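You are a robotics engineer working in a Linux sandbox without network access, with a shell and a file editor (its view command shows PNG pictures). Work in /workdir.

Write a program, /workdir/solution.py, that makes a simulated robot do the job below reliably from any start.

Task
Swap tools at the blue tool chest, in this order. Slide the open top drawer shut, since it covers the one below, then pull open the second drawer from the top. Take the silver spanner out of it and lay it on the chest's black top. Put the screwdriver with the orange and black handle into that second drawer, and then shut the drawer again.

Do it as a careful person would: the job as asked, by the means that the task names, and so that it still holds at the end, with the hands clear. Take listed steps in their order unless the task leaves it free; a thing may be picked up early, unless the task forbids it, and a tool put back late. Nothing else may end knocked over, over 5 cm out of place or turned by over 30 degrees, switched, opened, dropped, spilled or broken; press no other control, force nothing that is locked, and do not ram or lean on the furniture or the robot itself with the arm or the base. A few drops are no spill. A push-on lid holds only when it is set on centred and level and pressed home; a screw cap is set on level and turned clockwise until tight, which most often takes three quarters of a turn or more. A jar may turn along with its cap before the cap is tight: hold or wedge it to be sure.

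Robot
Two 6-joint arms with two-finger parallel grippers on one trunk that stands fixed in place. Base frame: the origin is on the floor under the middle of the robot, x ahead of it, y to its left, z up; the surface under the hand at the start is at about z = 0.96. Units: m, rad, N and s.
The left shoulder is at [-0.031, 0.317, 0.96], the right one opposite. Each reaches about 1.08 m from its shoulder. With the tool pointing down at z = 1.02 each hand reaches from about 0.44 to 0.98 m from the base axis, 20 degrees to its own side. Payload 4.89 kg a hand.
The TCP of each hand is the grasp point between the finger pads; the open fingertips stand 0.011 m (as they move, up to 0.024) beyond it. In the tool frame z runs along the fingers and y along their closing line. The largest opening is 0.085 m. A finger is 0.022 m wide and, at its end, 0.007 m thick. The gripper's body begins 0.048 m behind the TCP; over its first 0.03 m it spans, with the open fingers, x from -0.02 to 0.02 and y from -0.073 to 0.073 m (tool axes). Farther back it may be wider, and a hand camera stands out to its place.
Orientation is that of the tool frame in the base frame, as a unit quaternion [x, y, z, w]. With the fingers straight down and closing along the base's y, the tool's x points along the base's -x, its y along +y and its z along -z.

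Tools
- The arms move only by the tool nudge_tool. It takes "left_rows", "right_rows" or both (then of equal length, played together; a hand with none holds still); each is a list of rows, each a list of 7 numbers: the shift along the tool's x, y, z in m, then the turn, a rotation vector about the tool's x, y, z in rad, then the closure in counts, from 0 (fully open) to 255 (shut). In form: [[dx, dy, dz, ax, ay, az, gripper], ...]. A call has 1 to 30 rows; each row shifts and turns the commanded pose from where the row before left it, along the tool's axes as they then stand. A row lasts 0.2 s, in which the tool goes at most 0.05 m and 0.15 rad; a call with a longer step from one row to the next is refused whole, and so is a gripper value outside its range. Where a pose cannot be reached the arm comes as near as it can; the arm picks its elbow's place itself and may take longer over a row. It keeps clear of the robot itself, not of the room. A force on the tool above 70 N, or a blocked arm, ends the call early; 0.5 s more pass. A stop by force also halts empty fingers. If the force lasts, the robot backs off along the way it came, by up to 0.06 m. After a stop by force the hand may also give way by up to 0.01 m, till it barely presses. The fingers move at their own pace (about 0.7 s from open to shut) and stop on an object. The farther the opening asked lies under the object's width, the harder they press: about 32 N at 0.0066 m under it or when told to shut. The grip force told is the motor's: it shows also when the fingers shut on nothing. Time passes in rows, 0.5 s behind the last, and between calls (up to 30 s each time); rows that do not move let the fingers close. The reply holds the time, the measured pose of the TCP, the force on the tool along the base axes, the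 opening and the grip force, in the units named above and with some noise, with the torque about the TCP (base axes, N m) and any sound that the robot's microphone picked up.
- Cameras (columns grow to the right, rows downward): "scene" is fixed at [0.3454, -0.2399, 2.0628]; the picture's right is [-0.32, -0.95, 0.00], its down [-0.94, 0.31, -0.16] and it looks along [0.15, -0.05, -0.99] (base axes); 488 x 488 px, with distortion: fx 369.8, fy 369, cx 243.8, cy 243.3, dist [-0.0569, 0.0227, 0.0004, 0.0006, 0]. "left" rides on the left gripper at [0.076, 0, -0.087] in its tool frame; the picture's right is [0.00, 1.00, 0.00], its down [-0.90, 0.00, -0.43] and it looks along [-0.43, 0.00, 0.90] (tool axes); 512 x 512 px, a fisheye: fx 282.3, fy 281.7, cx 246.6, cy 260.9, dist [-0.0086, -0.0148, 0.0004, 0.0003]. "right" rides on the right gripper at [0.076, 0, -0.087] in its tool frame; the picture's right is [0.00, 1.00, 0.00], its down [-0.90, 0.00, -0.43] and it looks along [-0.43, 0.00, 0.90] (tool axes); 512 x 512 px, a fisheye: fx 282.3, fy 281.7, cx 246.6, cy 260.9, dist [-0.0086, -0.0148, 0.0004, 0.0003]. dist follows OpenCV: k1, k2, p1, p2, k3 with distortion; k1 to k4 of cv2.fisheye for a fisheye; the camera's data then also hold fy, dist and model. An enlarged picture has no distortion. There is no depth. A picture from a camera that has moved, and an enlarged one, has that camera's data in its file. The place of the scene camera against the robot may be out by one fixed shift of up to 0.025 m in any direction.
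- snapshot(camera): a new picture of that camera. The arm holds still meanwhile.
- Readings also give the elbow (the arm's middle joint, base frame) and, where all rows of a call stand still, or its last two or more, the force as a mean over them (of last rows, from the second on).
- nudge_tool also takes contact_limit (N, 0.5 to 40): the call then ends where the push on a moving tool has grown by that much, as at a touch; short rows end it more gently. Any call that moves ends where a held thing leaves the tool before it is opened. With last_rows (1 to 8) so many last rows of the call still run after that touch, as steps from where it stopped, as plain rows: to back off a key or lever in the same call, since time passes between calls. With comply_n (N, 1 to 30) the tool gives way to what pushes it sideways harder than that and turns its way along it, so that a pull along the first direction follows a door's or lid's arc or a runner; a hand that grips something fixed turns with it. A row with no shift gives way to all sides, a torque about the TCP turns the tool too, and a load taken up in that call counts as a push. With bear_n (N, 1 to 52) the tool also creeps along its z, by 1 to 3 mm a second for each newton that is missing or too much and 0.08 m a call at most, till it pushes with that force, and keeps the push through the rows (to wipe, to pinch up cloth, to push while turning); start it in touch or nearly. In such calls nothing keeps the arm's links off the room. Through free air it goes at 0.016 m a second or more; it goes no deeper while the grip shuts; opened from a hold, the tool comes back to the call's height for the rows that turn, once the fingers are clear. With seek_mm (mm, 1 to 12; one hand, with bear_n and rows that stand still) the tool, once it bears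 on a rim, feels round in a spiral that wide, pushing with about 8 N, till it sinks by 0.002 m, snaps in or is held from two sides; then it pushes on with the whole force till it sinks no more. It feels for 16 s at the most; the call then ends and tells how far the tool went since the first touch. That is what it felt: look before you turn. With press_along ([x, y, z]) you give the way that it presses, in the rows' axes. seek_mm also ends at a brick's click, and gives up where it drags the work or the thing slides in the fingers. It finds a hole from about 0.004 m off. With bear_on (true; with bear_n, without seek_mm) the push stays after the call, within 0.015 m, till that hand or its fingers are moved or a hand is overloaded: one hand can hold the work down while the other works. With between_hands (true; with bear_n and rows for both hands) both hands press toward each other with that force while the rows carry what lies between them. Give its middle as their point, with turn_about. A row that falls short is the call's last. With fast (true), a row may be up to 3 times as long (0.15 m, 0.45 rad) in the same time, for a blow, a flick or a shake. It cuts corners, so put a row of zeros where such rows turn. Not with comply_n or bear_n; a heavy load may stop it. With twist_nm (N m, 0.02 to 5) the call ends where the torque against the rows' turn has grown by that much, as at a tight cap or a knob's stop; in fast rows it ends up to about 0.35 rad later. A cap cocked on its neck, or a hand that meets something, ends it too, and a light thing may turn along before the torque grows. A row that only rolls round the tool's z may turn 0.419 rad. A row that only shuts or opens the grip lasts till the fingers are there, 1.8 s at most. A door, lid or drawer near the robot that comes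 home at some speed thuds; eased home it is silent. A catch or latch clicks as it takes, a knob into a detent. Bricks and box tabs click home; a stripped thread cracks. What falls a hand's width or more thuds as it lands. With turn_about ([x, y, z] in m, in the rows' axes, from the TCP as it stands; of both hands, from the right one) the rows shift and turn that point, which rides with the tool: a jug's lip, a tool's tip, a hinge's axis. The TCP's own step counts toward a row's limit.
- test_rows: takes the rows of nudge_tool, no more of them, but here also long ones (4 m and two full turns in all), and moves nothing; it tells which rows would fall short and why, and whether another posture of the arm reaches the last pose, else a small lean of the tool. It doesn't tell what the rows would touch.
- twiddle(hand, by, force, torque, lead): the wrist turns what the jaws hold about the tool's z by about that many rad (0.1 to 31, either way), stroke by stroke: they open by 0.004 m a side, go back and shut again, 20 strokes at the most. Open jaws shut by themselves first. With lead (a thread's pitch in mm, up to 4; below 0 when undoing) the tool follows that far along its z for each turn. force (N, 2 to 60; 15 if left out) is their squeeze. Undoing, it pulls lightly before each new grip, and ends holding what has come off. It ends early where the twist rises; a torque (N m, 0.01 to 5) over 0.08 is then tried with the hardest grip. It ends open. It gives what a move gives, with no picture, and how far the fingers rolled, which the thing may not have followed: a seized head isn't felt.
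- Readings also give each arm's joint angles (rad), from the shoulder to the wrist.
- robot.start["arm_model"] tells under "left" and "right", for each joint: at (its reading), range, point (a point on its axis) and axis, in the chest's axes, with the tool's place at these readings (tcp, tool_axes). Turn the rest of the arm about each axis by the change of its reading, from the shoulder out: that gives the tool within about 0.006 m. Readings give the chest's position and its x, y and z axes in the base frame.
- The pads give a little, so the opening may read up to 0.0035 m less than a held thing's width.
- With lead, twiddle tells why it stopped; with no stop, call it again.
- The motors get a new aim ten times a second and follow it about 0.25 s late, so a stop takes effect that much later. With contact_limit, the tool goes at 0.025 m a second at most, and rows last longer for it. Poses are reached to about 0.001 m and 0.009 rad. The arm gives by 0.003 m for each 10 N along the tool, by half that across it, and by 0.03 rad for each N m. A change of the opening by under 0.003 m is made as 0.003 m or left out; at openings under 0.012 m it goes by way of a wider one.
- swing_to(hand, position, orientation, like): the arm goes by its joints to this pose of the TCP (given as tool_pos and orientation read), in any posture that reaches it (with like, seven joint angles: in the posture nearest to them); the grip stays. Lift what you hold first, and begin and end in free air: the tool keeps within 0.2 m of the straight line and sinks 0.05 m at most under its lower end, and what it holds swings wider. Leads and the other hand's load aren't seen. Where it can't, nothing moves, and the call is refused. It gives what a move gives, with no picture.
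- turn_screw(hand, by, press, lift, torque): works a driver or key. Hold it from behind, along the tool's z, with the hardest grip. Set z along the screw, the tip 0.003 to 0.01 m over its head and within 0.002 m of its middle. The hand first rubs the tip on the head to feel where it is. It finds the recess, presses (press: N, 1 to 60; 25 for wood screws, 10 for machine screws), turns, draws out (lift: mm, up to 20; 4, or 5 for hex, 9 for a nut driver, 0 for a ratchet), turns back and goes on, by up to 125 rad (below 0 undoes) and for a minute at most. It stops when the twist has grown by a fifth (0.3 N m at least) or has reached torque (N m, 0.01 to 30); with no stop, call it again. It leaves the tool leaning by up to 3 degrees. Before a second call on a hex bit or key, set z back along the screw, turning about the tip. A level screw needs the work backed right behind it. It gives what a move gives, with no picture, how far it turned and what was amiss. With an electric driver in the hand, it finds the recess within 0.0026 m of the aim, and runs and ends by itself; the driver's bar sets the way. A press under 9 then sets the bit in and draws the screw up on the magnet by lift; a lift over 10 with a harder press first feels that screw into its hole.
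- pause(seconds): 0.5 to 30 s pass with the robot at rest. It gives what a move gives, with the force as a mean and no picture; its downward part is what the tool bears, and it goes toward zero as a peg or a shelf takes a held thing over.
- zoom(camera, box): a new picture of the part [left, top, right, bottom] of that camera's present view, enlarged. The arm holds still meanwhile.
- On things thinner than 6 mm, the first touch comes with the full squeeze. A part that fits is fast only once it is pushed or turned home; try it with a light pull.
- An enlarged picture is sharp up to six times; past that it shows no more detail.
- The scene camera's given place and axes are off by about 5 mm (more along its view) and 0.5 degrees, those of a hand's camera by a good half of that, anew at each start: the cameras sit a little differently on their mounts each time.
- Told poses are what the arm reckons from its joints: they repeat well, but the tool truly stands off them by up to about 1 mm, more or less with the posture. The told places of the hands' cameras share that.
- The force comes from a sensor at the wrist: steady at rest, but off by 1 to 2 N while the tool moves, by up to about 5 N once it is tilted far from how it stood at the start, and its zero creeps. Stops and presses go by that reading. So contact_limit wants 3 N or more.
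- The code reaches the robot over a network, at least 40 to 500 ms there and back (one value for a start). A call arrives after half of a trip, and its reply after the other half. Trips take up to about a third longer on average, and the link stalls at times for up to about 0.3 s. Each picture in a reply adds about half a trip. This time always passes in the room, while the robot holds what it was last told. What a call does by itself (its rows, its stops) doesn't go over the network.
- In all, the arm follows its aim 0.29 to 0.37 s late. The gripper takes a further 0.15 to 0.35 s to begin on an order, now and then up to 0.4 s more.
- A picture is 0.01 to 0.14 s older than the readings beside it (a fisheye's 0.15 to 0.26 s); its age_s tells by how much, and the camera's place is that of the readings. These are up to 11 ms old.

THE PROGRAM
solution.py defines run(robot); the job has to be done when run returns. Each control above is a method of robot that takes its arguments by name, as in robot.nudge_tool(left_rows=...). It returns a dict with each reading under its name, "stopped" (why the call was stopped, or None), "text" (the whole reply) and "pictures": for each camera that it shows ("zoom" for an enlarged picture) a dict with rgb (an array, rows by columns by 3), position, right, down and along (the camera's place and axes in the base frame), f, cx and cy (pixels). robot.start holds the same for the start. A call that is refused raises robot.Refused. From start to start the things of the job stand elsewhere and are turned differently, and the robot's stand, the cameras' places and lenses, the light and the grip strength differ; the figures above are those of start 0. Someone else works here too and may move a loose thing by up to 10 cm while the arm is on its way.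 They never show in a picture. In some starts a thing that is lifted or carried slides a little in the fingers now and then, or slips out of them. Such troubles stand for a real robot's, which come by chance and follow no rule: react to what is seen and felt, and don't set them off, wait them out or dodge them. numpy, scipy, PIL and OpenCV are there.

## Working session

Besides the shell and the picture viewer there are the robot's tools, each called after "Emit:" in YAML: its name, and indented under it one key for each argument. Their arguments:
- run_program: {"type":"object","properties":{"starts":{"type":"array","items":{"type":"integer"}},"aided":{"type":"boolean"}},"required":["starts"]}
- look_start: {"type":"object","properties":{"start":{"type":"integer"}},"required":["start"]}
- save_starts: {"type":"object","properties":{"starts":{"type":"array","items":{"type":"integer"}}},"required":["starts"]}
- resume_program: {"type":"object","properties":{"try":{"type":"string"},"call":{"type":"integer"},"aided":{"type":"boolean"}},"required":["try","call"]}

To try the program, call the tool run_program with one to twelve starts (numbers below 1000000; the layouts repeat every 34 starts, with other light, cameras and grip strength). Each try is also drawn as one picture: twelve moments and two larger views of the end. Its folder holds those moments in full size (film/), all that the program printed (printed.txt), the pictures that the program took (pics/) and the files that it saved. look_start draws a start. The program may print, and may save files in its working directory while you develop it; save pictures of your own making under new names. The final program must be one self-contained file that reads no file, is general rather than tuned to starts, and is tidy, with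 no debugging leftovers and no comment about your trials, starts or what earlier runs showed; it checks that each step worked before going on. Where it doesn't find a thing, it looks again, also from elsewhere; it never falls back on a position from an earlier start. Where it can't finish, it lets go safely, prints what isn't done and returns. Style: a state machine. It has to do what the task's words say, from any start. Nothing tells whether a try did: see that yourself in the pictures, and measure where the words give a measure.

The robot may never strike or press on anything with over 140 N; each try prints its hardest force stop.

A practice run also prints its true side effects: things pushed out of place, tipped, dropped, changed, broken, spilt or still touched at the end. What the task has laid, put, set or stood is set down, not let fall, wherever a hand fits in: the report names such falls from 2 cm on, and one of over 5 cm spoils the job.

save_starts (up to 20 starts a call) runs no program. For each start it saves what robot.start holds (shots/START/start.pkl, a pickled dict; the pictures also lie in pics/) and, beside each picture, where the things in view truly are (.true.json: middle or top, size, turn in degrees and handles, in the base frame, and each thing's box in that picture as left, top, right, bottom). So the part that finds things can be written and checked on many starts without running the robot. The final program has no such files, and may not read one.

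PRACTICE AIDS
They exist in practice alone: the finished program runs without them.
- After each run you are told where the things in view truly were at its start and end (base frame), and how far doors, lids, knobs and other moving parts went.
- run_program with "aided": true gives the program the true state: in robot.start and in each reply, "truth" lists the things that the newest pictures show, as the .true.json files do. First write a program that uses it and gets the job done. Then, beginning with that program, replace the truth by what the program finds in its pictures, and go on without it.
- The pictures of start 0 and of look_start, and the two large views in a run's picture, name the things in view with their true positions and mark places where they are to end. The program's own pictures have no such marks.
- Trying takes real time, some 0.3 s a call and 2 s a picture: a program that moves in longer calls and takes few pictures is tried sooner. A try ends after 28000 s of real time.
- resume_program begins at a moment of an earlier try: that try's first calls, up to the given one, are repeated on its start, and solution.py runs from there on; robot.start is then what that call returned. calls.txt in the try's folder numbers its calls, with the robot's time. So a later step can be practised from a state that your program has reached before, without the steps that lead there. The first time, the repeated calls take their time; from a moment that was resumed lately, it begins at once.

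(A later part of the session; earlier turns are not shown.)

```bash
cd /workdir/dev; cat p2_see.py p3_things.py
```

```text
# ---------------------------------------------------------------- pictures

class View:
    """One picture with its camera, and the pixels that the camera's own hand leaves free."""

    def __init__(self, picture, hand=None, opening=FULL_OPENING):
        self.picture = picture
        self.eye = np.array(picture["position"], float)
        self.axes = np.column_stack([picture["right"], picture["down"], picture["along"]])
        self.rgb = picture["rgb"].astype(np.float32)
        red, _, blue = cv2.split(cv2.GaussianBlur(self.rgb, (0, 0), 0.6))
        self.blue = np.clip((blue - red) / (blue + red + 20), -0.05, 0.45)
        self.free = np.ones(self.blue.shape, np.float32)
        if hand is not None:
            self.free *= ~self.covered(hand, opening)

    def pixels(self, points):
        x, y, z = np.moveaxis((points - self.eye) @ self.axes, -1, 0)
        k = self.picture["dist"]
        if self.picture["model"] == "fisheye":
            off = np.hypot(x, y) + 1e-9
            t = np.minimum(np.arctan2(off, z), 1.5)
            scale = t * (1 + k[0] * t ** 2 + k[1] * t ** 4 + k[2] * t ** 6 + k[3] * t ** 8) / off
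            a, b = x * scale, y * scale
        else:
            x, y = x / np.maximum(z, 1e-3), y / np.maximum(z, 1e-3)
            r = x * x + y * y
            scale = 1 + k[0] * r + k[1] * r ** 2 + k[4] * r ** 3
            a = x * scale + 2 * k[2] * x * y + k[3] * (r + 2 * x * x)
            b = y * scale + 2 * k[3] * x * y + k[2] * (r + 2 * y * y)
        return (self.picture["cx"] + self.picture["f"] * a).astype(np.float32), \
               (self.picture["cy"] + self.picture["fy"] * b).astype(np.float32)

    def covered(self, hand, opening):
        """Pixels behind the gripper or outside the fisheye's circle."""
        outline = np.array(finger_outline(opening)[:5])
        finger = np.vstack([np.linspace(a, b, 5) for a, b in zip(outline, outline[1:])])
        spheres = [(a * x, b * y, z, radius) for x, y, z, radius in finger for a in (-1, 0, 1) for b in (-1, 1)]
        spheres = np.array(spheres + [(0.02, y, -0.066, 0.004) for y in np.linspace(-0.04, 0.04, 21)])
        centres = hand.point + spheres[:, :3] @ hand.axes.T
        radii = self.picture["f"] * (spheres[:, 3] + 0.005) / np.linalg.norm(centres - self.eye, axis=1)
        mask = np.zeros(self.blue.shape, np.uint8)
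        for column, row, radius in zip(*self.pixels(centres), radii):
            cv2.circle(mask, (int(column), int(row)), int(radius), 1, -1)
        rows, columns = np.indices(mask.shape)
        rim = np.hypot(columns - self.picture["cx"], rows - self.picture["cy"]) > 0.98 * self.picture["f"]
        return (np.maximum.accumulate(mask, axis=0) > 0) | rim

    def sample(self, image, points):
        """The image's values at a grid of points in the room, and which of them are in view."""
        columns, rows = self.pixels(points)
        return (cv2.remap(image, columns, rows, cv2.INTER_LINEAR),
                cv2.remap(self.free, columns, rows, cv2.INTER_LINEAR) > 0.99)

    def blue_step(self, points, shift):
        """How much bluer the picture is at points + shift than at points - shift."""
        (high, seen_high), (low, seen_low) = (self.sample(self.blue, points + s) for s in (shift, -shift))
        return (high - low) * (seen_high & seen_low)


def level_grid(first, second, z):
    a, b = np.meshgrid(first, second, indexing="ij")
    return np.stack([a, b, np.full(a.shape, z)], axis=-1)


def rim_sides(view, chest):
    """For the four sides of the top, how clearly the view shows blue rim outside black mat."""
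    eye = chest.to_local(view.eye)
    points, shifts = np.zeros((4, 60, 3)), np.zeros((4, 60, 3))
    for side, (axis, sign) in enumerate(itertools.product((0, 1), (1, -1))):
        points[side, :, axis] = sign * RIM_INNER[axis]
        points[side, :, 1 - axis] = np.linspace(-0.96, 0.96, 60) * RIM_INNER[1 - axis]
        points[side, :, 2] = RIM_Z if sign * eye[axis] > RIM_INNER[axis] else TOP_Z
        shifts[side, :, axis] = sign * 0.004
    return view.blue_step(chest.to_base(points), shifts @ chest.axes.T).mean(axis=1)


def spot_chest(view):
    """The chest's rough place: where a blue frame of the rim's size best fits the view."""
    cell, size = 0.008, 57
    xs, ys = np.arange(-0.3, 1.8, cell), np.arange(-1.5, 1.5, cell)
    blue, _ = view.sample(view.blue, level_grid(xs, ys, RIM_Z))
    lines = cv2.GaussianBlur(cv2.morphologyEx(blue, cv2.MORPH_TOPHAT, np.ones((7, 7))), (0, 0), 1.0)
    corners = np.array([[1, 1], [1, -1], [-1, -1], [-1, 1]]) * np.array(BODY) * 0.99
    fits = []
    for heading in np.radians(np.arange(0, 180, 2)):
        frame = np.zeros((2 * size + 1,) * 2, np.float32)
        outline = size + (corners @ turn(UP, heading)[:2, :2].T)[:, ::-1] / cell
        cv2.polylines(frame, [np.round(outline).astype(np.int32)], True, 1.0)
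        _, score, _, (column, row) = cv2.minMaxLoc(cv2.filter2D(lines, -1, frame / frame.sum()))
        fits.append((score, xs[row], ys[column], heading))
    _, x, y, heading = max(fits)
    faces_robot = x * math.cos(heading) + y * math.sin(heading) < 0
    return Chest(x, y, heading if faces_robot else heading + math.pi)


def fit_chest(view, guess):
    """The chest's place near a guess that fits the view best, and how clear each side is there.

    The height is fitted too, and then dropped: it takes up the camera's error along its view.
    """
    sight = unit(guess.at(0, 0, TOP_Z) - view.eye)

    def placed(change, depth=0.0):
        chest = Chest(*guess.at(change[0], change[1], 0)[:2], guess.heading + change[2] / BODY[1])
        chest.origin += depth * sight
        return chest

    def misfit(change):
        return -rim_sides(view, placed(change, change[3])).sum()

    steps = np.arange(-0.04, 0.041, 0.008)
    coarse = sorted(itertools.product(steps, steps, (-0.007, 0, 0.007), (0,)), key=misfit)[0]
    fits = [minimize(misfit, start, method="Nelder-Mead", options=dict(
        initial_simplex=start + np.vstack([np.zeros(4), 0.004 * np.eye(4)]), xatol=3e-4, fatol=1e-3))
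        for start in coarse + np.array([(0, side, 0, depth) for side in (-0.006, 0.006) for depth in (-0.01, 0.01)])]
    best = min(fits, key=lambda fit: fit.fun).x
    return placed(best), rim_sides(view, placed(best, best[3]))


def see_drawer(view, chest, index):
    """How far a drawer is out, from the blue edge of its front over its dark inside; else None."""
    drawn = np.arange(0.03, TRAVEL + 0.02, 0.001)
    edge = chest.to_base(level_grid(PANEL_U[0] + drawn, np.linspace(-0.27, 0.27, 55), PANEL_Z[index]))
    step = view.blue_step(edge, 0.005 * chest.out).mean(axis=1)
    if step.max() < 0.1:
        return None
    innermost = np.argmax(step > 0.5 * step.max())
    return float(drawn[innermost + step[innermost:innermost + 15].argmax()])


# ---------------------------------------------------------------- the two tools

# A tool: circles (distance ahead of the grip point, radius) that cover it, the height of its
# axis, its width at the grip, and the rolls and shifts with which it may be taken.
Thing = namedtuple("Thing", "name outline height width rolls shifts")
SPANNER = Thing("spanner", ((-0.076, 0.013), (-0.04, 0.008), (0, 0.008), (0.04, 0.008), (0.072, 0.015)),
                0.003, 0.0136, (0,), (0, -0.02, 0.02, -0.04, 0.04))
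SCREWDRIVER = Thing("screwdriver", ((-0.04, 0.017), (-0.01, 0.017), (0.015, 0.016), (0.037, 0.014),
                                    (0.075, 0.005), (0.11, 0.005), (0.14, 0.005)),
                    0.0155, 0.033, (0, -8, 8, -15, 15, -22, 22, -29, 29), (0, -0.02, 0.015))

# Where a tool lies: its grip point and its direction (toward the blade or the open jaw).
Lie = namedtuple("Lie", "point way")
CELL = 0.002


def thing_spheres(thing, lie):
    return np.array([[*(lie.point + along * lie.way), radius] for along, radius in thing.outline])


class Plan:
    """A view redrawn as a map of the level at some height over one of the chest's two surfaces."""

    def __init__(self, view, chest, surface, height):
        self.chest, self.low, self.z = chest, np.array(surface.low), surface.z
        grid = level_grid(*(np.arange(a, b, CELL) for a, b in zip(surface.low, surface.high)), surface.z + height)
        self.rgb, self.seen = view.sample(view.rgb, chest.to_base(grid))
        eye = chest.to_local(view.eye)
        rays = grid - eye + 1e-9
        for low, high in chest.boxes():
            if high[2] > surface.z + height:
                ends = (low - 0.003 - eye) / rays, (high + 0.003 - eye) / rays
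                enters, leaves = np.minimum(*ends).max(axis=2), np.maximum(*ends).min(axis=2)
                self.seen &= (enters > leaves) | (enters > 1) | (leaves < 0)
        self.seen &= np.hypot(rays[..., 0], rays[..., 1]) < -3 * rays[..., 2]

    def contrast(self):
        """Log brightness against the surroundings, without the streaks along the borders; zero where unseen."""
        weight = self.seen.astype(np.float32)
        light = np.log(self.rgb.mean(axis=2) + 8)
        spread = cv2.GaussianBlur(light * weight, (0, 0), 8) / (cv2.GaussianBlur(weight, (0, 0), 8) + 1e-6)
        ground = cv2.medianBlur(np.clip(45 * np.where(self.seen, light, spread), 0, 255).astype(np.uint8), 27)
        contrast = (light - (ground + 0.5) / 45).astype(np.float32)
        for lines, seen in ((contrast, self.seen), (contrast.T, self.seen.T)):
            for border in range(-12, 12):
                if seen[border].any():
                    lines[border] -= np.median(lines[border][seen[border]])
        return contrast * weight

    def lie(self, thing, cell, angle):
        return Lie(self.chest.at(*(self.low + CELL * np.asarray(cell)), self.z + thing.height),
                   self.chest.axes @ (math.cos(angle), math.sin(angle), 0))

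    def under(self, thing, lie):
        """The cells on and around a tool."""
        mask = np.zeros(self.seen.shape, np.uint8)
        spheres = thing_spheres(thing, lie)
        cells = (self.chest.to_local(spheres[:, :3])[:, :2] - self.low) / CELL
        cv2.polylines(mask, [np.round(cells[:, ::-1]).astype(np.int32)], False, 1, round(0.05 / CELL))
        return mask > 0


def see_screwdriver(view, chest, surface):
    """The screwdriver's lie, from its orange collar with the shaft before and the cap behind it."""
    plan = Plan(view, chest, surface, SCREWDRIVER.height)
    red, green, blue = cv2.split(plan.rgb)
    orange = plan.seen & (red > 1.3 * green + 4) & (red > 1.7 * blue + 6) & (red < 3 * green)
    _, _, stats, centres = cv2.connectedComponentsWithStats(cv2.morphologyEx(
        orange.astype(np.uint8), cv2.MORPH_CLOSE, np.ones((5, 5))))
    patches = [centre[::-1] for centre, area in zip(centres[1:], stats[1:, 4] * CELL ** 2) if 5e-5 < area < 3e-3]
    contrast = np.clip(plan.contrast(), -0.1, 0.4) * ~orange

    def shaft(collar, angle):
        along, across = np.meshgrid(np.arange(0.025, 0.09, CELL), (-0.008, 0, 0.008))
        cells = collar + np.stack([along, across], axis=-1) @ turn(UP, angle)[:2, :2].T / CELL
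        left, middle, right = cv2.remap(contrast, *cv2.split(cells[..., ::-1].astype(np.float32)), cv2.INTER_LINEAR)
        return np.mean(middle - np.maximum(left, right))

    found = []
    for collar, cap in itertools.permutations(patches, 2):
        if 0.06 < CELL * np.linalg.norm(collar - cap) < 0.135:
            angle = math.atan2(*(collar - cap)[::-1])
            found.append((max(shaft(collar, angle + off) for off in np.arange(-0.2, 0.21, 0.025)), angle, *collar))
    if not found:
        return None
    _, angle, *collar = max(found)
    lie = plan.lie(SCREWDRIVER, collar, angle)
    return Lie(lie.point - 0.036 * lie.way, lie.way)


def edge_field(image, faint):
    """The image's edges as two channels that code their direction but not their sense."""
    x, y = np.gradient(cv2.GaussianBlur(image, (0, 0), 0.7))
    return np.array([x * x - y * y, 2 * x * y]) / (x * x + y * y + faint ** 2)


def spanner_patterns(angle):
    """A spanner at this angle as weights: body against ground, its two long sides' edges, its line."""
    steps = np.arange(-52, 53) * CELL
    along, across, _ = np.moveaxis(level_grid(steps, steps, 0) @ turn(UP, angle), -1, 0)
    ring, jaw = np.hypot(along + 0.077, across), np.hypot(along - 0.072, across)
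    outside = np.min([np.maximum(abs(across) - 0.0068, abs(along) - 0.072), ring - 0.011, jaw - 0.0145], axis=0)
    holes = np.minimum(ring - 0.005, np.hypot(along - 0.076, across) - 0.006)
    steel = np.clip(0.5 - outside / CELL, 0, 1) * np.clip(0.5 + holes / CELL, 0, 1)
    around = np.clip(outside / CELL - 0.5, 0, 1) * np.clip((0.011 - outside) / CELL, 0, 1)
    edges = edge_field(steel, 0.25)
    sides = [2 * edges * half / np.hypot(*edges).sum() for half in (across < 0, across > 0)]
    return steel / steel.sum() - around / around.sum(), sides


def see_spanner(view, chest, surface, screwdriver):
    """The spanner's best lie and its score; it may shine or mirror something as dark as the ground."""
    plan = Plan(view, chest, surface, 0.005)
    usable = cv2.erode(plan.seen.astype(np.uint8), np.ones((5, 5)), borderValue=0) > 0
    if screwdriver:
        usable &= ~plan.under(SCREWDRIVER, screwdriver)
    contrast = plan.contrast()
    marks = np.clip((np.maximum(contrast, -DARK * contrast) - 0.04) / 0.15, 0, 1) * usable
    edges = edge_field(contrast, FAINT) * usable

    def matched(image, pattern):
        return cv2.filter2D(image.astype(np.float32), -1, pattern.astype(np.float32), borderType=cv2.BORDER_CONSTANT)

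    def fit(angle):
        body, sides = spanner_patterns(angle)
        outline = np.minimum(*(sum(map(matched, edges, side)) for side in sides))
        _, score, _, (column, row) = cv2.minMaxLoc(MIX * matched(marks, body) + (1 - MIX) * outline)
        return score, angle, row, column

    _, angle, *_ = max(map(fit, np.radians(np.arange(0, 180, 3))))
    score, angle, *cell = max(fit(angle + math.radians(flip + off)) for flip in (0, 180) for off in (-1.5, 0, 1.5))
    return plan.lie(SPANNER, cell, angle), score


import os
FAINT = float(os.environ.get('FAINT', 0.02)); MIX = float(os.environ.get('MIX', 0.4)); DARK = float(os.environ.get('DARK', 0.7))
```

```bash
cd /workdir/dev; cat p4_move.py
```

```text
# ---------------------------------------------------------------- moving

def best_first(options, penalty):
    """Yield (cost, option) pairs' options by cost plus penalty; a penalty of None drops one."""
    heap = [(cost, rank, False, option) for rank, (cost, option) in enumerate(options)]
    heapq.heapify(heap)
    while heap:
        cost, rank, judged, option = heapq.heappop(heap)
        if judged:
            yield option
            continue
        extra = penalty(option)
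        if extra is not None:
            heapq.heappush(heap, (cost + extra, rank, True, option))


class Arm:
    """One arm: its readings, the pose it was last sent to, and straight moves."""

    def __init__(self, cell, side):
        self.cell, self.side = cell, side
        self.model = ArmModel(cell.reading, side)
        self.aim = self.pose
        self.closure = 0
        self.load = np.zeros((0, 4))
        self.rest = Pose(np.array([0.36, -0.34, 1.28]) * self.model.mirror, tool_axes(-UP, np.array([-1.0, 0, 0])))

    @property
    def pose(self):
        reading = self.cell.reading
        return Pose(np.array(reading[self.side + "_tool_pos"]),
                    Rotation.from_quat(reading[self.side + "_orientation"]).as_matrix())

    @property
    def opening(self):
        return self.cell.reading[self.side + "_gripper_width"]

    def spheres(self, pose, opening, load):
        """Joint angles and the spheres of links, hand and load in the base frame; None if out of reach."""
        solved = self.model.solve(pose)
        if solved is None:
            return None
        hand = np.vstack([hand_spheres(opening), load])
        hand[:, :3] = pose.point + hand[:, :3] @ pose.axes.T
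        return solved[0], np.vstack([hand, solved[1]])

    def line(self, start, end, step=0.04, turn_step=0.12):
        """Poses along a straight move; the last joint goes the way that its range allows."""
        ends = [self.model.solve(pose) for pose in (start, end)]
        spins = [0.0, 0.0] if None in ends else [joints[5] * self.model.mirror[1] for joints, _ in ends]
        first = start.axes @ turn(UP, -spins[0])
        swing = turn_between(first, end.axes @ turn(UP, -spins[1]))
        spin = spins[1] - spins[0]
        angle = np.linalg.norm(swing[:2]) + max(abs(swing[2] + spin), 1e-6)
        count = math.ceil(max(np.linalg.norm(end.point - start.point) / step, angle / turn_step))
        return [Pose(start.point + t * (end.point - start.point), first @ turn(swing, t) @ turn(UP, spins[0] + t * spin))
                for t in np.arange(1, count + 1) / count]

    def path(self, corners, **steps):
        return [pose for a, b in zip(corners, corners[1:]) for pose in self.line(a, b, **steps)]

    def rows(self, poses):
        return [[*map(float, a.axes.T @ (b.point - a.point)), *map(float, turn_between(a.axes, b.axes)), self.closure]
                for a, b in zip([self.aim] + poses, poses)]

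    def agrees(self, corners):
        """Whether the robot's own check finds every pose along these corners reachable."""
        poses = self.path([self.aim] + corners, step=0.15, turn_step=0.45)
        if len(poses) > 30:
            poses = self.path([self.aim] + corners, step=0.4, turn_step=1.0)
        try:
            reply = self.cell.robot.test_rows(**{self.side + "_rows": self.rows(poses)})
        except self.cell.robot.Refused:
            return True
        return "fall short" not in reply["text"]

    def follow(self, poses, **limits):
        """Go through the poses; False if a touch, or anything else, ended the move early."""
        for first in range(0, len(poses), 30):
            part = poses[first:first + 30]
            stopped = self.cell.nudge(**{self.side + "_rows": self.rows(part)}, **limits)
            self.aim, pose = part[-1], self.pose
            off = np.linalg.norm(pose.point - self.aim.point)
            turned = np.linalg.norm(turn_between(pose.axes, self.aim.axes))
            if stopped or off > 0.0025 or turned > 0.02:
                self.aim = pose
            if stopped or off > 0.01 or turned > 0.06:
                return False
        return True

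    def shift(self, shift, step=0.02, **limits):
        return self.follow(self.line(self.aim, shifted(self.aim, shift), step), **limits)

    def set_opening(self, opening, wait=True):
        closure = round(255 * (1 - opening / FULL_OPENING))
        changed, self.closure = closure != self.closure, closure
        if wait and (changed or abs(self.opening - opening) > 0.004):
            self.follow([self.aim])

    def look(self):
        reply = self.cell.robot.snapshot(camera=self.side)
        return View(reply["pictures"][self.side], self.pose, min(self.opening, FULL_OPENING))


class Cell:
    """The robot in its room: both arms, the chest, and ways that keep clear of them."""

    def __init__(self, robot):
        self.robot = robot
        self.reading = robot.start
        self.arms = [Arm(self, "right"), Arm(self, "left")]
        self.chest = None

    def nudge(self, **arguments):
        self.reading = self.robot.nudge_tool(**arguments)
        return self.reading["stopped"]

    def other(self, arm):
        return self.arms[arm is self.arms[0]]

    def room(self, arm, poses, opening, load=None, sunk=0.0, tips=True):
        """Least clearance and least joint margin over the poses; None if one is out of reach.

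        The other arm counts as standing at rest. Without `tips` the pads are left out.
        """
        other = self.other(arm)
        _, resting = other.spheres(other.rest, FULL_OPENING, other.load)
        boxes = np.array([PLATE, POLE]), self.chest.boxes(sunk) if self.chest else None
        clearance, margin = math.inf, math.inf
        for pose in poses:
            placed = arm.spheres(pose, opening, arm.load if load is None else load)
            if placed is None:
                return None
            joints, spheres = placed
            centres, radii = np.hsplit(spheres[0 if tips else 12:], [3])
            gaps = [box_distances(centres, boxes[0]) - 0.02,
                    (np.linalg.norm(centres[:, None] - resting[:, :3], axis=2) - resting[:, 3]).min(axis=1) - 0.03]
            if self.chest:
                gaps.append(box_distances(self.chest.to_local(centres), boxes[1]))
            clearance = min(clearance, (np.min(gaps, axis=0) - radii[:, 0]).min())
            margin = min(margin, arm.model.margin(joints))
        return clearance, margin

    def penalty(self, arm, poses, opening, least=0.004, **options):
        """Cost for tight room or joints near their ends at these poses; None if they will not do."""
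        room = self.room(arm, poses, opening, **options)
        if room is None or room[0] < least or room[1] < 0.08:
            return None
        return 2500 * max(0, 0.016 - room[0]) + 60 * max(0, 0.35 - room[1])

    def route(self, arm, start, goal, opening, load=None):
        """Corners of a clear way between two poses, or None."""
        def raised(pose, z):
            return shifted(pose, max(0, z - pose.point[2]) * UP)

        def backed(pose, by):
            return shifted(pose, by * self.chest.out)

        ways = [[]]
        if self.chest:
            gap = (PULL_U + PANEL_U[0] + self.chest.drawn[1]) / 2
            crosswise = Pose(backed(start, gap - self.chest.to_local(start.point)[0]).point, goal.axes)
            for z in (1.03, 1.07, 1.15):
                up, over = raised(start, z), raised(goal, z)
                ways += [[up], [over], [up, over], [backed(up, 0.06), backed(over, 0.06)]]
                if len(arm.load if load is None else load) and start.point[2] < TOP_Z:
                    ways += [[crosswise, raised(crosswise, z), over]]
        ends = self.room(arm, [start, goal], opening, load, sunk=-0.03)
        if ends is None:
            return None
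        for least in (0.02, 0.005):
            for via in ways:
                room = self.room(arm, arm.path([start] + via + [goal]), opening, load, sunk=-0.03)
                if room and room[0] >= min(least, ends[0] - 0.002) and room[1] >= min(0.08, ends[1] - 0.03):
                    return via + [goal]
        return None

    def park(self, arm):
        if np.linalg.norm(arm.aim.point - arm.rest.point) > 0.02 and not self.travel(arm, arm.rest):
            raise Trouble(f"the {arm.side} arm found no way to its rest")

    def travel(self, arm, goal, opening=None, then=(), step=0.04):
        """Go to the goal by a clear way, if the poses in `then` can be reached after it."""
        widest = min(max(arm.opening, opening or 0), FULL_OPENING)
        corners = self.route(arm, arm.aim, goal, widest)
        if corners is None:
            return False
        if goal is not arm.rest:
            self.park(self.other(arm))
        if not arm.agrees(corners + list(then)):
            return False
        if opening is not None:
            arm.set_opening(opening, wait=False)
        if not arm.follow(arm.path([arm.aim] + corners, step=step, turn_step=3 * step)):
            raise Trouble(f"the {arm.side} arm was stopped on its way")
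        if opening is not None:
            arm.set_opening(opening)
        return True

    def change_cost(self, arm):
        """A small cost for waking an arm while the other one is already at work."""
        other = self.other(arm)
        return 4 * (np.linalg.norm(other.aim.point - other.rest.point) > 0.02)

    def survey(self, target, distance, slant, bearing=0):
        """A hand camera's view of a point, from about this distance, slant and side."""
        def stand(arm, more_distance, more_slant, more_bearing):
            toward = turn(UP, math.radians(bearing + more_bearing)) @ -self.chest.out
            sight, fingers = (math.sin(a) * toward - math.cos(a) * UP
                              for a in np.radians([slant + more_slant, slant + more_slant - 16]))
            axes = tool_axes(fingers, -toward - UP)
            return arm, Pose(target - (distance + more_distance) * sight - axes @ CAMERA, axes)

        options = [(300 * abs(d) + abs(s) + 0.3 * abs(b) + self.change_cost(arm), stand(arm, d, s, b))
                   for arm in self.arms for d in (0, -0.05, 0.05) for s in (0, 8, -8, 16) for b in (0, -25, 25)]
        for arm, pose in best_first(options, lambda o: self.penalty(o[0], [o[1]], FULL_OPENING, 0.01, sunk=-0.03)):
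            if self.travel(arm, pose, FULL_OPENING):
                arm.follow([arm.aim])
                return arm.look()
        raise Trouble("no viewpoint can be reached")

    def overview(self):
        """The fixed camera's view, with both arms out of the way."""
        for arm in self.arms:
            self.park(arm)
        return View(self.robot.snapshot(camera="scene")["pictures"]["scene"])
```

```bash
cd /workdir/dev; cat p5_job.py; cat aid.py trace.py lib.py
```

```text
# ---------------------------------------------------------------- the job

HOVER = 0.07            # a hand waits this far short of a grip or of a place
BELOW = 0.012           # surfaces count as this much lower for a hand that is to touch them


def grip_pose(thing, lie, flip, lean, roll, shift):
    """The pose with the open fingertips astride a tool and just on the surface under it."""
    axes = turn(lie.way, math.radians(roll)) @ tool_axes(-UP, flip * lie.way) @ turn((0, 1, 0), math.radians(lean))
    opening = grip_opening(thing, roll)
    sag = 0.011 * abs(axes[2, 0]) + (opening / 2 + 0.007) * abs(axes[2, 1])
    past_axis = (thing.height - sag) / -axes[2, 2]
    return Pose(lie.point + shift * lie.way + (past_axis - tip_reach(opening)) * axes[:, 2], axes)


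def grip_opening(thing, roll):
    """A rolled hand comes with a narrower opening, or its lower finger would land too soon."""
    return thing.opening - 0.0006 * abs(roll)


def backed_off(pose, distance=HOVER):
    return shifted(pose, -distance * pose.axes[:, 2])


class Job:
    """The state machine. Each state does one step, checks it and returns the next state."""

    def __init__(self, robot):
        self.cell = Cell(robot)
        self.arm = None
        self.thing = SPANNER
        self.lies = {}
        self.held = None
        self.to_do = ["shut the top drawer", "open the second drawer", "lay the spanner on the top",
                      "put the screwdriver into the second drawer", "shut the second drawer"]

    @property
    def chest(self):
        return self.cell.chest

    def run(self):
        state, visits = self.find_chest, {}
        while state:
            key = state.__name__, len(self.to_do)
            visits[key] = visits.get(key, 0) + 1
            if visits[key] > 8:
                return self.give_up()
            print("state", state.__name__, self.thing.name, self.cell.reading["clock"])
            try:
                state = state()
            except Trouble as trouble:
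                print(f"{state.__name__}: {trouble}")

    def give_up(self):
        print("Not done: " + "; ".join(self.to_do))

    # ------------------------------------------------ the chest and its drawers

    def find_chest(self):
        cell = self.cell
        views = [View(cell.robot.start["pictures"][arm.side], arm.pose) for arm in cell.arms]
        overview = cell.overview()
        cell.chest, _ = fit_chest([overview], spot_chest(overview))
        cell.chest.drawn[0] = see_drawer(overview, cell.chest, 0) or TRAVEL
        views.append(cell.survey(cell.chest.at(0.06, 0, TOP_Z), 0.47, 38))
        chest, sides = fit_chest(views, cell.chest)
        if sides[0] < 0.08 or sides[2:].max() < 0.08:
            raise Trouble("the chest is not clearly in view")
        cell.chest = chest
        drawn = [see_drawer(view, chest, 0) for view in views]
        chest.drawn[0] = float(np.median([d for d in drawn if d is not None] or [0]))
        return self.shut_top

    def push_in(self, index, until):
        """Push a drawer by its pull with the shut fingers, till it is out by `until` or home."""
        cell, chest = self.cell, self.chest

        def touching(v, lean, bearing, drawn):
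            toward = turn(UP, math.radians(bearing)) @ -chest.out
            axes = tool_axes(math.sin(math.radians(lean)) * toward - math.cos(math.radians(lean)) * UP, -toward)
            corner = axes @ (-0.011, 0, tip_reach(0))
            return Pose(chest.at(PULL_U + drawn, v, PULL_Z[index]) - corner, axes)

        def penalty(option):
            arm, place = option
            costs = []
            for drawn in np.linspace(start, until, 4):
                chest.drawn[index] = drawn
                costs.append(cell.penalty(arm, [touching(*place, drawn), touching(*place, drawn + 0.035)], 0, tips=False))
            chest.drawn[index] = start
            return None if None in costs else max(costs)

        start = chest.drawn[index]
        options = [(60 * abs(v) + 0.2 * abs(lean - 30) + 0.2 * abs(bearing) + cell.change_cost(arm), (arm, (v, lean, bearing)))
                   for arm in cell.arms for v in (0, -0.08, 0.08, -0.16, 0.16)
                   for lean in (10, 20, 30, 40, 50) for bearing in (0, -20, 20)]
        for arm, place in best_first(options, penalty):
            end = touching(*place, until)
            if cell.travel(arm, touching(*place, start + 0.035), 0, then=[end]):
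                break
        else:
            raise Trouble("the drawer's pull is out of reach")
        if until:
            arm.follow(arm.line(arm.aim, end), contact_limit=40)
        else:
            if arm.follow(arm.line(arm.aim, shifted(end, 0.014 * chest.out)), contact_limit=40):
                arm.shift(-0.03 * chest.out, step=0.002, contact_limit=20)
        left = (arm.pose.point - end.point) @ chest.out + until
        arm.shift(0.035 * chest.out)
        chest.drawn[index] = max(left, 0.0)
        return left

    def shut_top(self):
        left = self.push_in(0, 0)
        if abs(left) > 0.013:
            raise Trouble(f"the top drawer stopped {left:.3f} m from home")
        self.chest.origin += left * self.chest.out
        self.chest.drawn[0] = 0.0
        self.to_do.pop(0)
        return self.unlatch

    def unlatch(self):
        """Pinch the second pull with a level hand and draw it out of its catch."""
        cell, chest = self.cell, self.chest
        stroke, opening = 0.085, 0.055

        def pinching(v, bearing, camera_side, drawn):
            axes = tool_axes(turn(UP, math.radians(bearing)) @ -chest.out, camera_side * chest.side)
            return Pose(chest.at(PULL_U - 0.001 + drawn, v, PULL_Z[1]), axes)

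        def penalty(option):
            arm, place = option
            return cell.penalty(arm, [pinching(*place, drawn) for drawn in (0.012, 0.06, stroke + 0.04)],
                                opening, tips=False)

        options = [(40 * abs(v) + 0.3 * abs(bearing) + cell.change_cost(arm), (arm, (v, bearing, side)))
                   for arm in cell.arms for v in (0, -0.07, 0.07, -0.14, 0.14, -0.21, 0.21)
                   for bearing in (0, -12, 12, -24, 24) for side in (1, -1)]
        for arm, place in best_first(options, penalty):
            grip = pinching(*place, 0)
            if cell.travel(arm, pinching(*place, 0.06), opening, then=[grip, pinching(*place, stroke + 0.04)]):
                break
        else:
            raise Trouble("the second pull is out of reach")
        arm.follow(arm.line(arm.aim, grip), contact_limit=8)
        arm.set_opening(0)
        held = abs(arm.opening - PULL_HEIGHT) < 0.006
        held = held and arm.shift(0.02 * chest.out, step=0.003) and arm.shift((stroke - 0.02) * chest.out, step=0.008)
        held = held and abs(arm.opening - PULL_HEIGHT) < 0.006
        chest.drawn[1] = max(0.0, (arm.pose.point - grip.point) @ chest.out)
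        arm.set_opening(opening)
        arm.shift(0.04 * chest.out)
        if not held:
            raise Trouble("the fingers lost the second pull")
        return self.draw_out

    def draw_out(self):
        """Hook the shut fingers behind the second drawer's front and pull it open."""
        cell, chest = self.cell, self.chest
        start, goal = chest.drawn[1], chest.free_travel()

        def hooking(v, lean, camera_side, drawn):
            axes = tool_axes(-math.sin(math.radians(lean)) * chest.out - math.cos(math.radians(lean)) * UP,
                             turn(UP, math.radians(camera_side)) @ chest.out)
            on_edge = axes @ (0, 0, tip_reach(0) - 0.016)
            return Pose(chest.at(PANEL_U[0] + drawn - 0.012, v, PANEL_Z[1]) - on_edge, axes)

        def penalty(option):
            arm, place = option
            entry = hooking(*place, start - 0.012)
            costs = [cell.penalty(arm, [backed_off(entry), entry], 0, tips=False)]
            chest.drawn[1] = goal
            costs.append(cell.penalty(arm, [hooking(*place, goal - 0.012)], 0, tips=False))
            chest.drawn[1] = start
            return None if None in costs else max(costs)

        options = [(60 * abs(v) + 0.3 * lean + 0.03 * side + cell.change_cost(arm), (arm, (v, lean, side)))
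                   for arm in cell.arms for v in (0, -0.08, 0.08, -0.16, 0.16)
                   for lean in (12, 18, 24, 30) for side in (0, 180)]
        for arm, place in best_first(options, penalty):
            entry, end = hooking(*place, start - 0.012), hooking(*place, goal)
            if cell.travel(arm, backed_off(entry, 0.05), 0, then=[entry, end]):
                break
        else:
            raise Trouble("the second drawer's front is out of reach")
        if arm.follow(arm.line(arm.aim, entry), contact_limit=6):
            arm.follow(arm.line(arm.aim, end), contact_limit=40)
            chest.drawn[1] = max(start, goal + (arm.pose.point - end.point) @ chest.out)
            arm.shift(-0.012 * chest.out)
        arm.follow(arm.line(arm.aim, backed_off(arm.aim, 0.06)))
        self.view = self.look_into_drawer()
        seen = see_drawer(self.view, chest, 1)
        print("drawn", chest.drawn, seen)
        if seen is None or seen < goal - 0.02:
            chest.drawn[1] = seen or 0.0
            raise Trouble("the second drawer is not open")
        self.to_do.pop(0)
        return self.find_thing

    def look_into_drawer(self, v=0, slant=5, bearing=0):
        return self.cell.survey(self.chest.at(BODY[0] + self.chest.drawn[1] / 2, v, FLOOR_Z), 0.4, slant, bearing)

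    def shut_second(self):
        if self.chest.drawn[1] > 0.2:
            self.push_in(1, 0.12)
            return self.shut_second
        left = self.push_in(1, 0)
        if abs(left) > 0.006:
            raise Trouble(f"the second drawer stopped {left:.3f} m from home")
        self.chest.drawn[1] = 0.0
        self.to_do.pop(0)
        return self.finish

    def finish(self):
        self.cell.overview()

    # ------------------------------------------------ the tools

    def look_at_top(self, v=0, slant=30, bearing=0):
        return self.cell.survey(self.chest.at(0.03, v, TOP_Z), 0.43, slant, bearing)

    def in_drawer(self, lie):
        return lie.point[2] < WALL_Z

    def note(self, view):
        """Note where the view shows the tools; returns those that it shows."""
        found = see_things(view, self.chest)
        self.lies.update(found)
        return found

    def find_thing(self):
        look = self.look_into_drawer if self.thing is SPANNER else self.look_at_top
        if self.thing not in self.note(look()):
            raise Trouble("not seen")
        return self.grip

    def grips(self):
        """Ways to take the present tool where it lies, best first, as (arm, pose, opening)."""
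        cell, thing, lie = self.cell, self.thing, self.lies[self.thing]

        def built(option):
            arm, shape = option
            return arm, grip_pose(thing, lie, *shape), grip_opening(thing, shape[2])

        def penalty(option):
            arm, pose, opening = built(option)
            cost = cell.penalty(arm, [pose, backed_off(pose)], opening, sunk=BELOW + 0.006)
            return cost if cost is None else cost + 3 * np.linalg.norm(turn_between(arm.aim.axes, pose.axes))

        options = [(abs(lean) + 2.5 * abs(roll) + 500 * abs(shift) + cell.change_cost(arm), (arm, (flip, lean, roll, shift)))
                   for arm in cell.arms for flip in (1, -1) for lean in range(-40, 61, 5)
                   for roll in thing.rolls for shift in thing.shifts]
        return map(built, best_first(options, penalty))

    def grip(self):
        cell, thing = self.cell, self.thing
        for arm, pose, opening in self.grips():
            if cell.travel(arm, backed_off(pose), opening, then=[pose]):
                break
        else:
            raise Trouble(f"the {thing.name} is out of reach")
        self.arm, before = arm, self.lies[thing]
        arm.follow([arm.aim])
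        if thing not in self.note(arm.look()):
            return self.find_thing
        lie = self.lies[thing]
        swing = math.asin(cross(before.way, lie.way)[2]) * np.sign(before.way @ lie.way)
        if np.linalg.norm(lie.point - before.point) > 0.015 or abs(swing) > 0.2:
            print("moved", before, lie)
            return self.grip
        spin = turn(UP, swing)
        pose = Pose(lie.point + spin @ (pose.point - before.point), spin @ pose.axes)
        fingers = pose.axes[:, 2]
        arm.follow(arm.line(arm.aim, backed_off(pose, 0.045)))
        arm.follow(arm.line(arm.aim, backed_off(pose, 0.01)), contact_limit=5)
        arm.shift(0.02 * fingers, step=0.002, contact_limit=4)
        short = (pose.point - arm.pose.point) @ fingers
        print("short", short)
        arm.shift(-(tip_reach(thing.held[0]) - tip_reach(opening)) * fingers * (thing is SPANNER) - 0.001 * UP)
        arm.set_opening(0)
        print("grip", arm.opening)
        if not thing.held[0] < arm.opening < thing.held[1]:
            arm.set_opening(opening)
            arm.shift(-HOVER * fingers)
            return self.find_thing
        self.held = arm.pose, lie
        return self.carry

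    def holding(self):
        return self.thing.held[0] < self.arm.opening < self.thing.held[1]

    def places(self):
        """Poses in which the held tool lies well within its goal surface, best first."""
        cell, chest, arm, thing = self.cell, self.chest, self.arm, self.thing
        grip, lie = self.held
        if thing is SPANNER:
            z, low, high = TOP_Z, (-RIM_INNER[0], -RIM_INNER[1]), RIM_INNER
        else:
            z, low, high = FLOOR_Z, (PULL_U, -INSIDE_V), (PANEL_U[0] + chest.drawn[1], INSIDE_V)
        others = [thing_spheres(other, at) for other, at in self.lies.items() if other is not thing]

        def placed(u, v, spin):
            return Lie(chest.at(u, v, z + thing.height), turn(UP, spin) @ lie.way)

        def pose_for(u, v, spin):
            return Pose(placed(u, v, spin).point + turn(UP, spin) @ (grip.point - lie.point), turn(UP, spin) @ grip.axes)

        def penalty(place):
            spheres = thing_spheres(thing, placed(*place))
            flat = chest.to_local(spheres[:, :3])[:, :2]
            edge = (np.minimum(flat - low, high - flat).min(axis=1) - spheres[:, 3]).min()
            apart = min([np.linalg.norm(spheres[:, None, :3] - other[:, :3], axis=2).min() for other in others] + [1])
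            if edge < 0.015 or apart < 0.08:
                return None
            pose = pose_for(*place)
            cost = cell.penalty(arm, [pose, backed_off(pose, 0.05)], thing.opening, load=np.zeros((0, 4)), sunk=BELOW + 0.006)
            return cost if cost is None else cost + 600 * max(0, 0.07 - edge) + 300 * max(0, 0.17 - apart)

        here = chest.to_local(lie.point)
        options = [(30 * math.hypot(u - here[0], v - here[1]) + 3 * abs(spin), (u, v, spin))
                   for u in np.arange(low[0] + 0.04, high[0] - 0.03, 0.025) for v in np.arange(-0.24, 0.241, 0.04)
                   for spin in np.radians(np.arange(-180, 180, 15))]
        return ((pose_for(*place), placed(*place)) for place in best_first(options, penalty))

    def carry(self):
        cell, arm, thing = self.cell, self.arm, self.thing
        grip, lie = self.held
        load = thing_spheres(thing, lie)
        load[:, :3] = (load[:, :3] - grip.point) @ grip.axes
        arm.load = load
        arm.shift(-0.05 * grip.axes[:, 2], step=0.01)
        if self.holding():
            arm.look()
            for pose, goal in self.places():
                try:
                    if cell.travel(arm, backed_off(pose, 0.05), then=[pose], step=0.025):
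                        break
                except Trouble:
                    break
            else:
                raise Trouble("no place")
        arm.load = np.zeros((0, 4))
        if not self.holding():
            print("lost it")
            return self.find_thing
        arm.look()
        fingers = pose.axes[:, 2]
        if arm.follow(arm.line(arm.aim, backed_off(pose, 0.01)), contact_limit=5):
            arm.shift(0.025 * fingers, step=0.002, contact_limit=4)
        print("short", (pose.point - arm.pose.point) @ fingers, arm.opening)
        arm.set_opening(arm.opening + 0.02)
        arm.shift(-HOVER * fingers)
        arm.set_opening(FULL_OPENING)
        self.note(arm.look())
        self.to_do.pop(0)
        if thing is SPANNER:
            self.thing = SCREWDRIVER
            return self.find_thing
        self.look_into_drawer()
        return self.shut_second


def run(robot):
    Job(robot).run()


import json
_LOG = []
def _truth(reply):
    return {t['name']: t for t in reply.get('truth', [])}
_look = Arm.look
def _look2(self):
    reply = self.cell.robot.snapshot(camera=self.side)
    v = View(reply["pictures"][self.side], self.pose, min(self.opening, FULL_OPENING)); v.truth = _truth(reply)
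    c = self.cell.chest
    _LOG.append(dict(clock=self.cell.reading['clock'], side=self.side, eye=list(map(float, v.eye)), point=self.pose.point.tolist(), axes=self.pose.axes.tolist(), opening=self.opening,
                     chest=[float(c.origin[0]), float(c.origin[1]), float(c.heading)] + [float(d) for d in c.drawn] if c else None, truth=v.truth, held=len(self.load) > 0))
    json.dump(_LOG, open('views.json', 'w'))
    return v
Arm.look = _look2
def see_things(view, chest):
    out = {}
    for thing, name, shift in ((SPANNER, 'spanner', 0), (SCREWDRIVER, 'cross screwdriver', 0.009)):
        t = view.truth.get(name)
        if t:
            way = np.array([math.cos(math.radians(t['yaw'])), math.sin(math.radians(t['yaw'])), 0])
            p = np.array(t['handles'][0]) + shift * way
            p[2] = (TOP_Z if p[2] > 0.9 else FLOOR_Z) + thing.height
            out[thing] = Lie(p, way)
    return out


_T = open('trace.txt', 'w')
_print = print
def print(*a, **k):
    _print(*a, file=_T); _T.flush()
    s = ' '.join(map(str, a))
    if not s.startswith((' ', 'state', 'short', 'grip 0', 'drawn')):
        _print(s[:200])
_nudge = Cell.nudge
def _nudge2(self, **a):
    r = _nudge(self, **a); l = self.reading
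    for h in ('left', 'right'):
        if h + '_rows' in a:
            extra = [x for x in l['text'].split('\n') if not x.startswith(('left', 'right', 'chest', 'clock', 'stopped'))]
            print('   ', l['clock'], h[0], len(a[h + '_rows']), a.get('contact_limit', ''), l[h + '_tool_pos'], 'F', l[h + '_contact_force'], 'w', l[h + '_gripper_width'], l[h + '_grip_force'], 'q', np.round(np.delete(l[h + '_joint angles'], 2), 2).tolist(), (r or '')[:90], extra or '')
    return r
Cell.nudge = _nudge2
_agrees = Arm.agrees
def _agrees2(self, corners):
    r = _agrees(self, corners)
    if not r: print('    disagrees', self.side, [c.point.round(3).tolist() for c in corners], self.cell.robot.test_rows(**{self.side + "_rows": self.rows(self.path([self.aim] + corners, step=0.4, turn_step=1.0))})['text'])
    return r
Arm.agrees = _agrees2
import sys, json, glob, os, pickle, numpy as np
from PIL import Image
D = os.path.dirname(os.path.abspath(__file__))
def load_parts(parts=('p1_core','p2_see','p3_things','p4_move','p5_job')):
    import types
    m = types.ModuleType('sol')
    for p in parts:
        exec(compile(open(f'{D}/{p}.py').read(), p + '.py', 'exec'), m.__dict__)
    return m
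def picture(png):
    j = json.load(open(png[:-4] + '.json')); j['rgb'] = np.array(Image.open(png).convert('RGB')); return j
def run_views(run):
    """(record, png) for each logged hand view"""
    if not os.path.exists(run + '/views.json'): return []
    log = json.load(open(run + '/views.json'))
    pics = [p for p in sorted(glob.glob(run + '/pics/*.png')) if ('left' in p or 'right' in p) and not os.path.basename(p).startswith('000')]
    out = []; k = 0
    for r in log:
        while k < len(pics):
            j = json.load(open(pics[k][:-4] + '.json')); k += 1
            if np.linalg.norm(np.array(j['position']) - r['eye']) < 1e-3:
                out.append((r, pics[k - 1])); break
    return out
```

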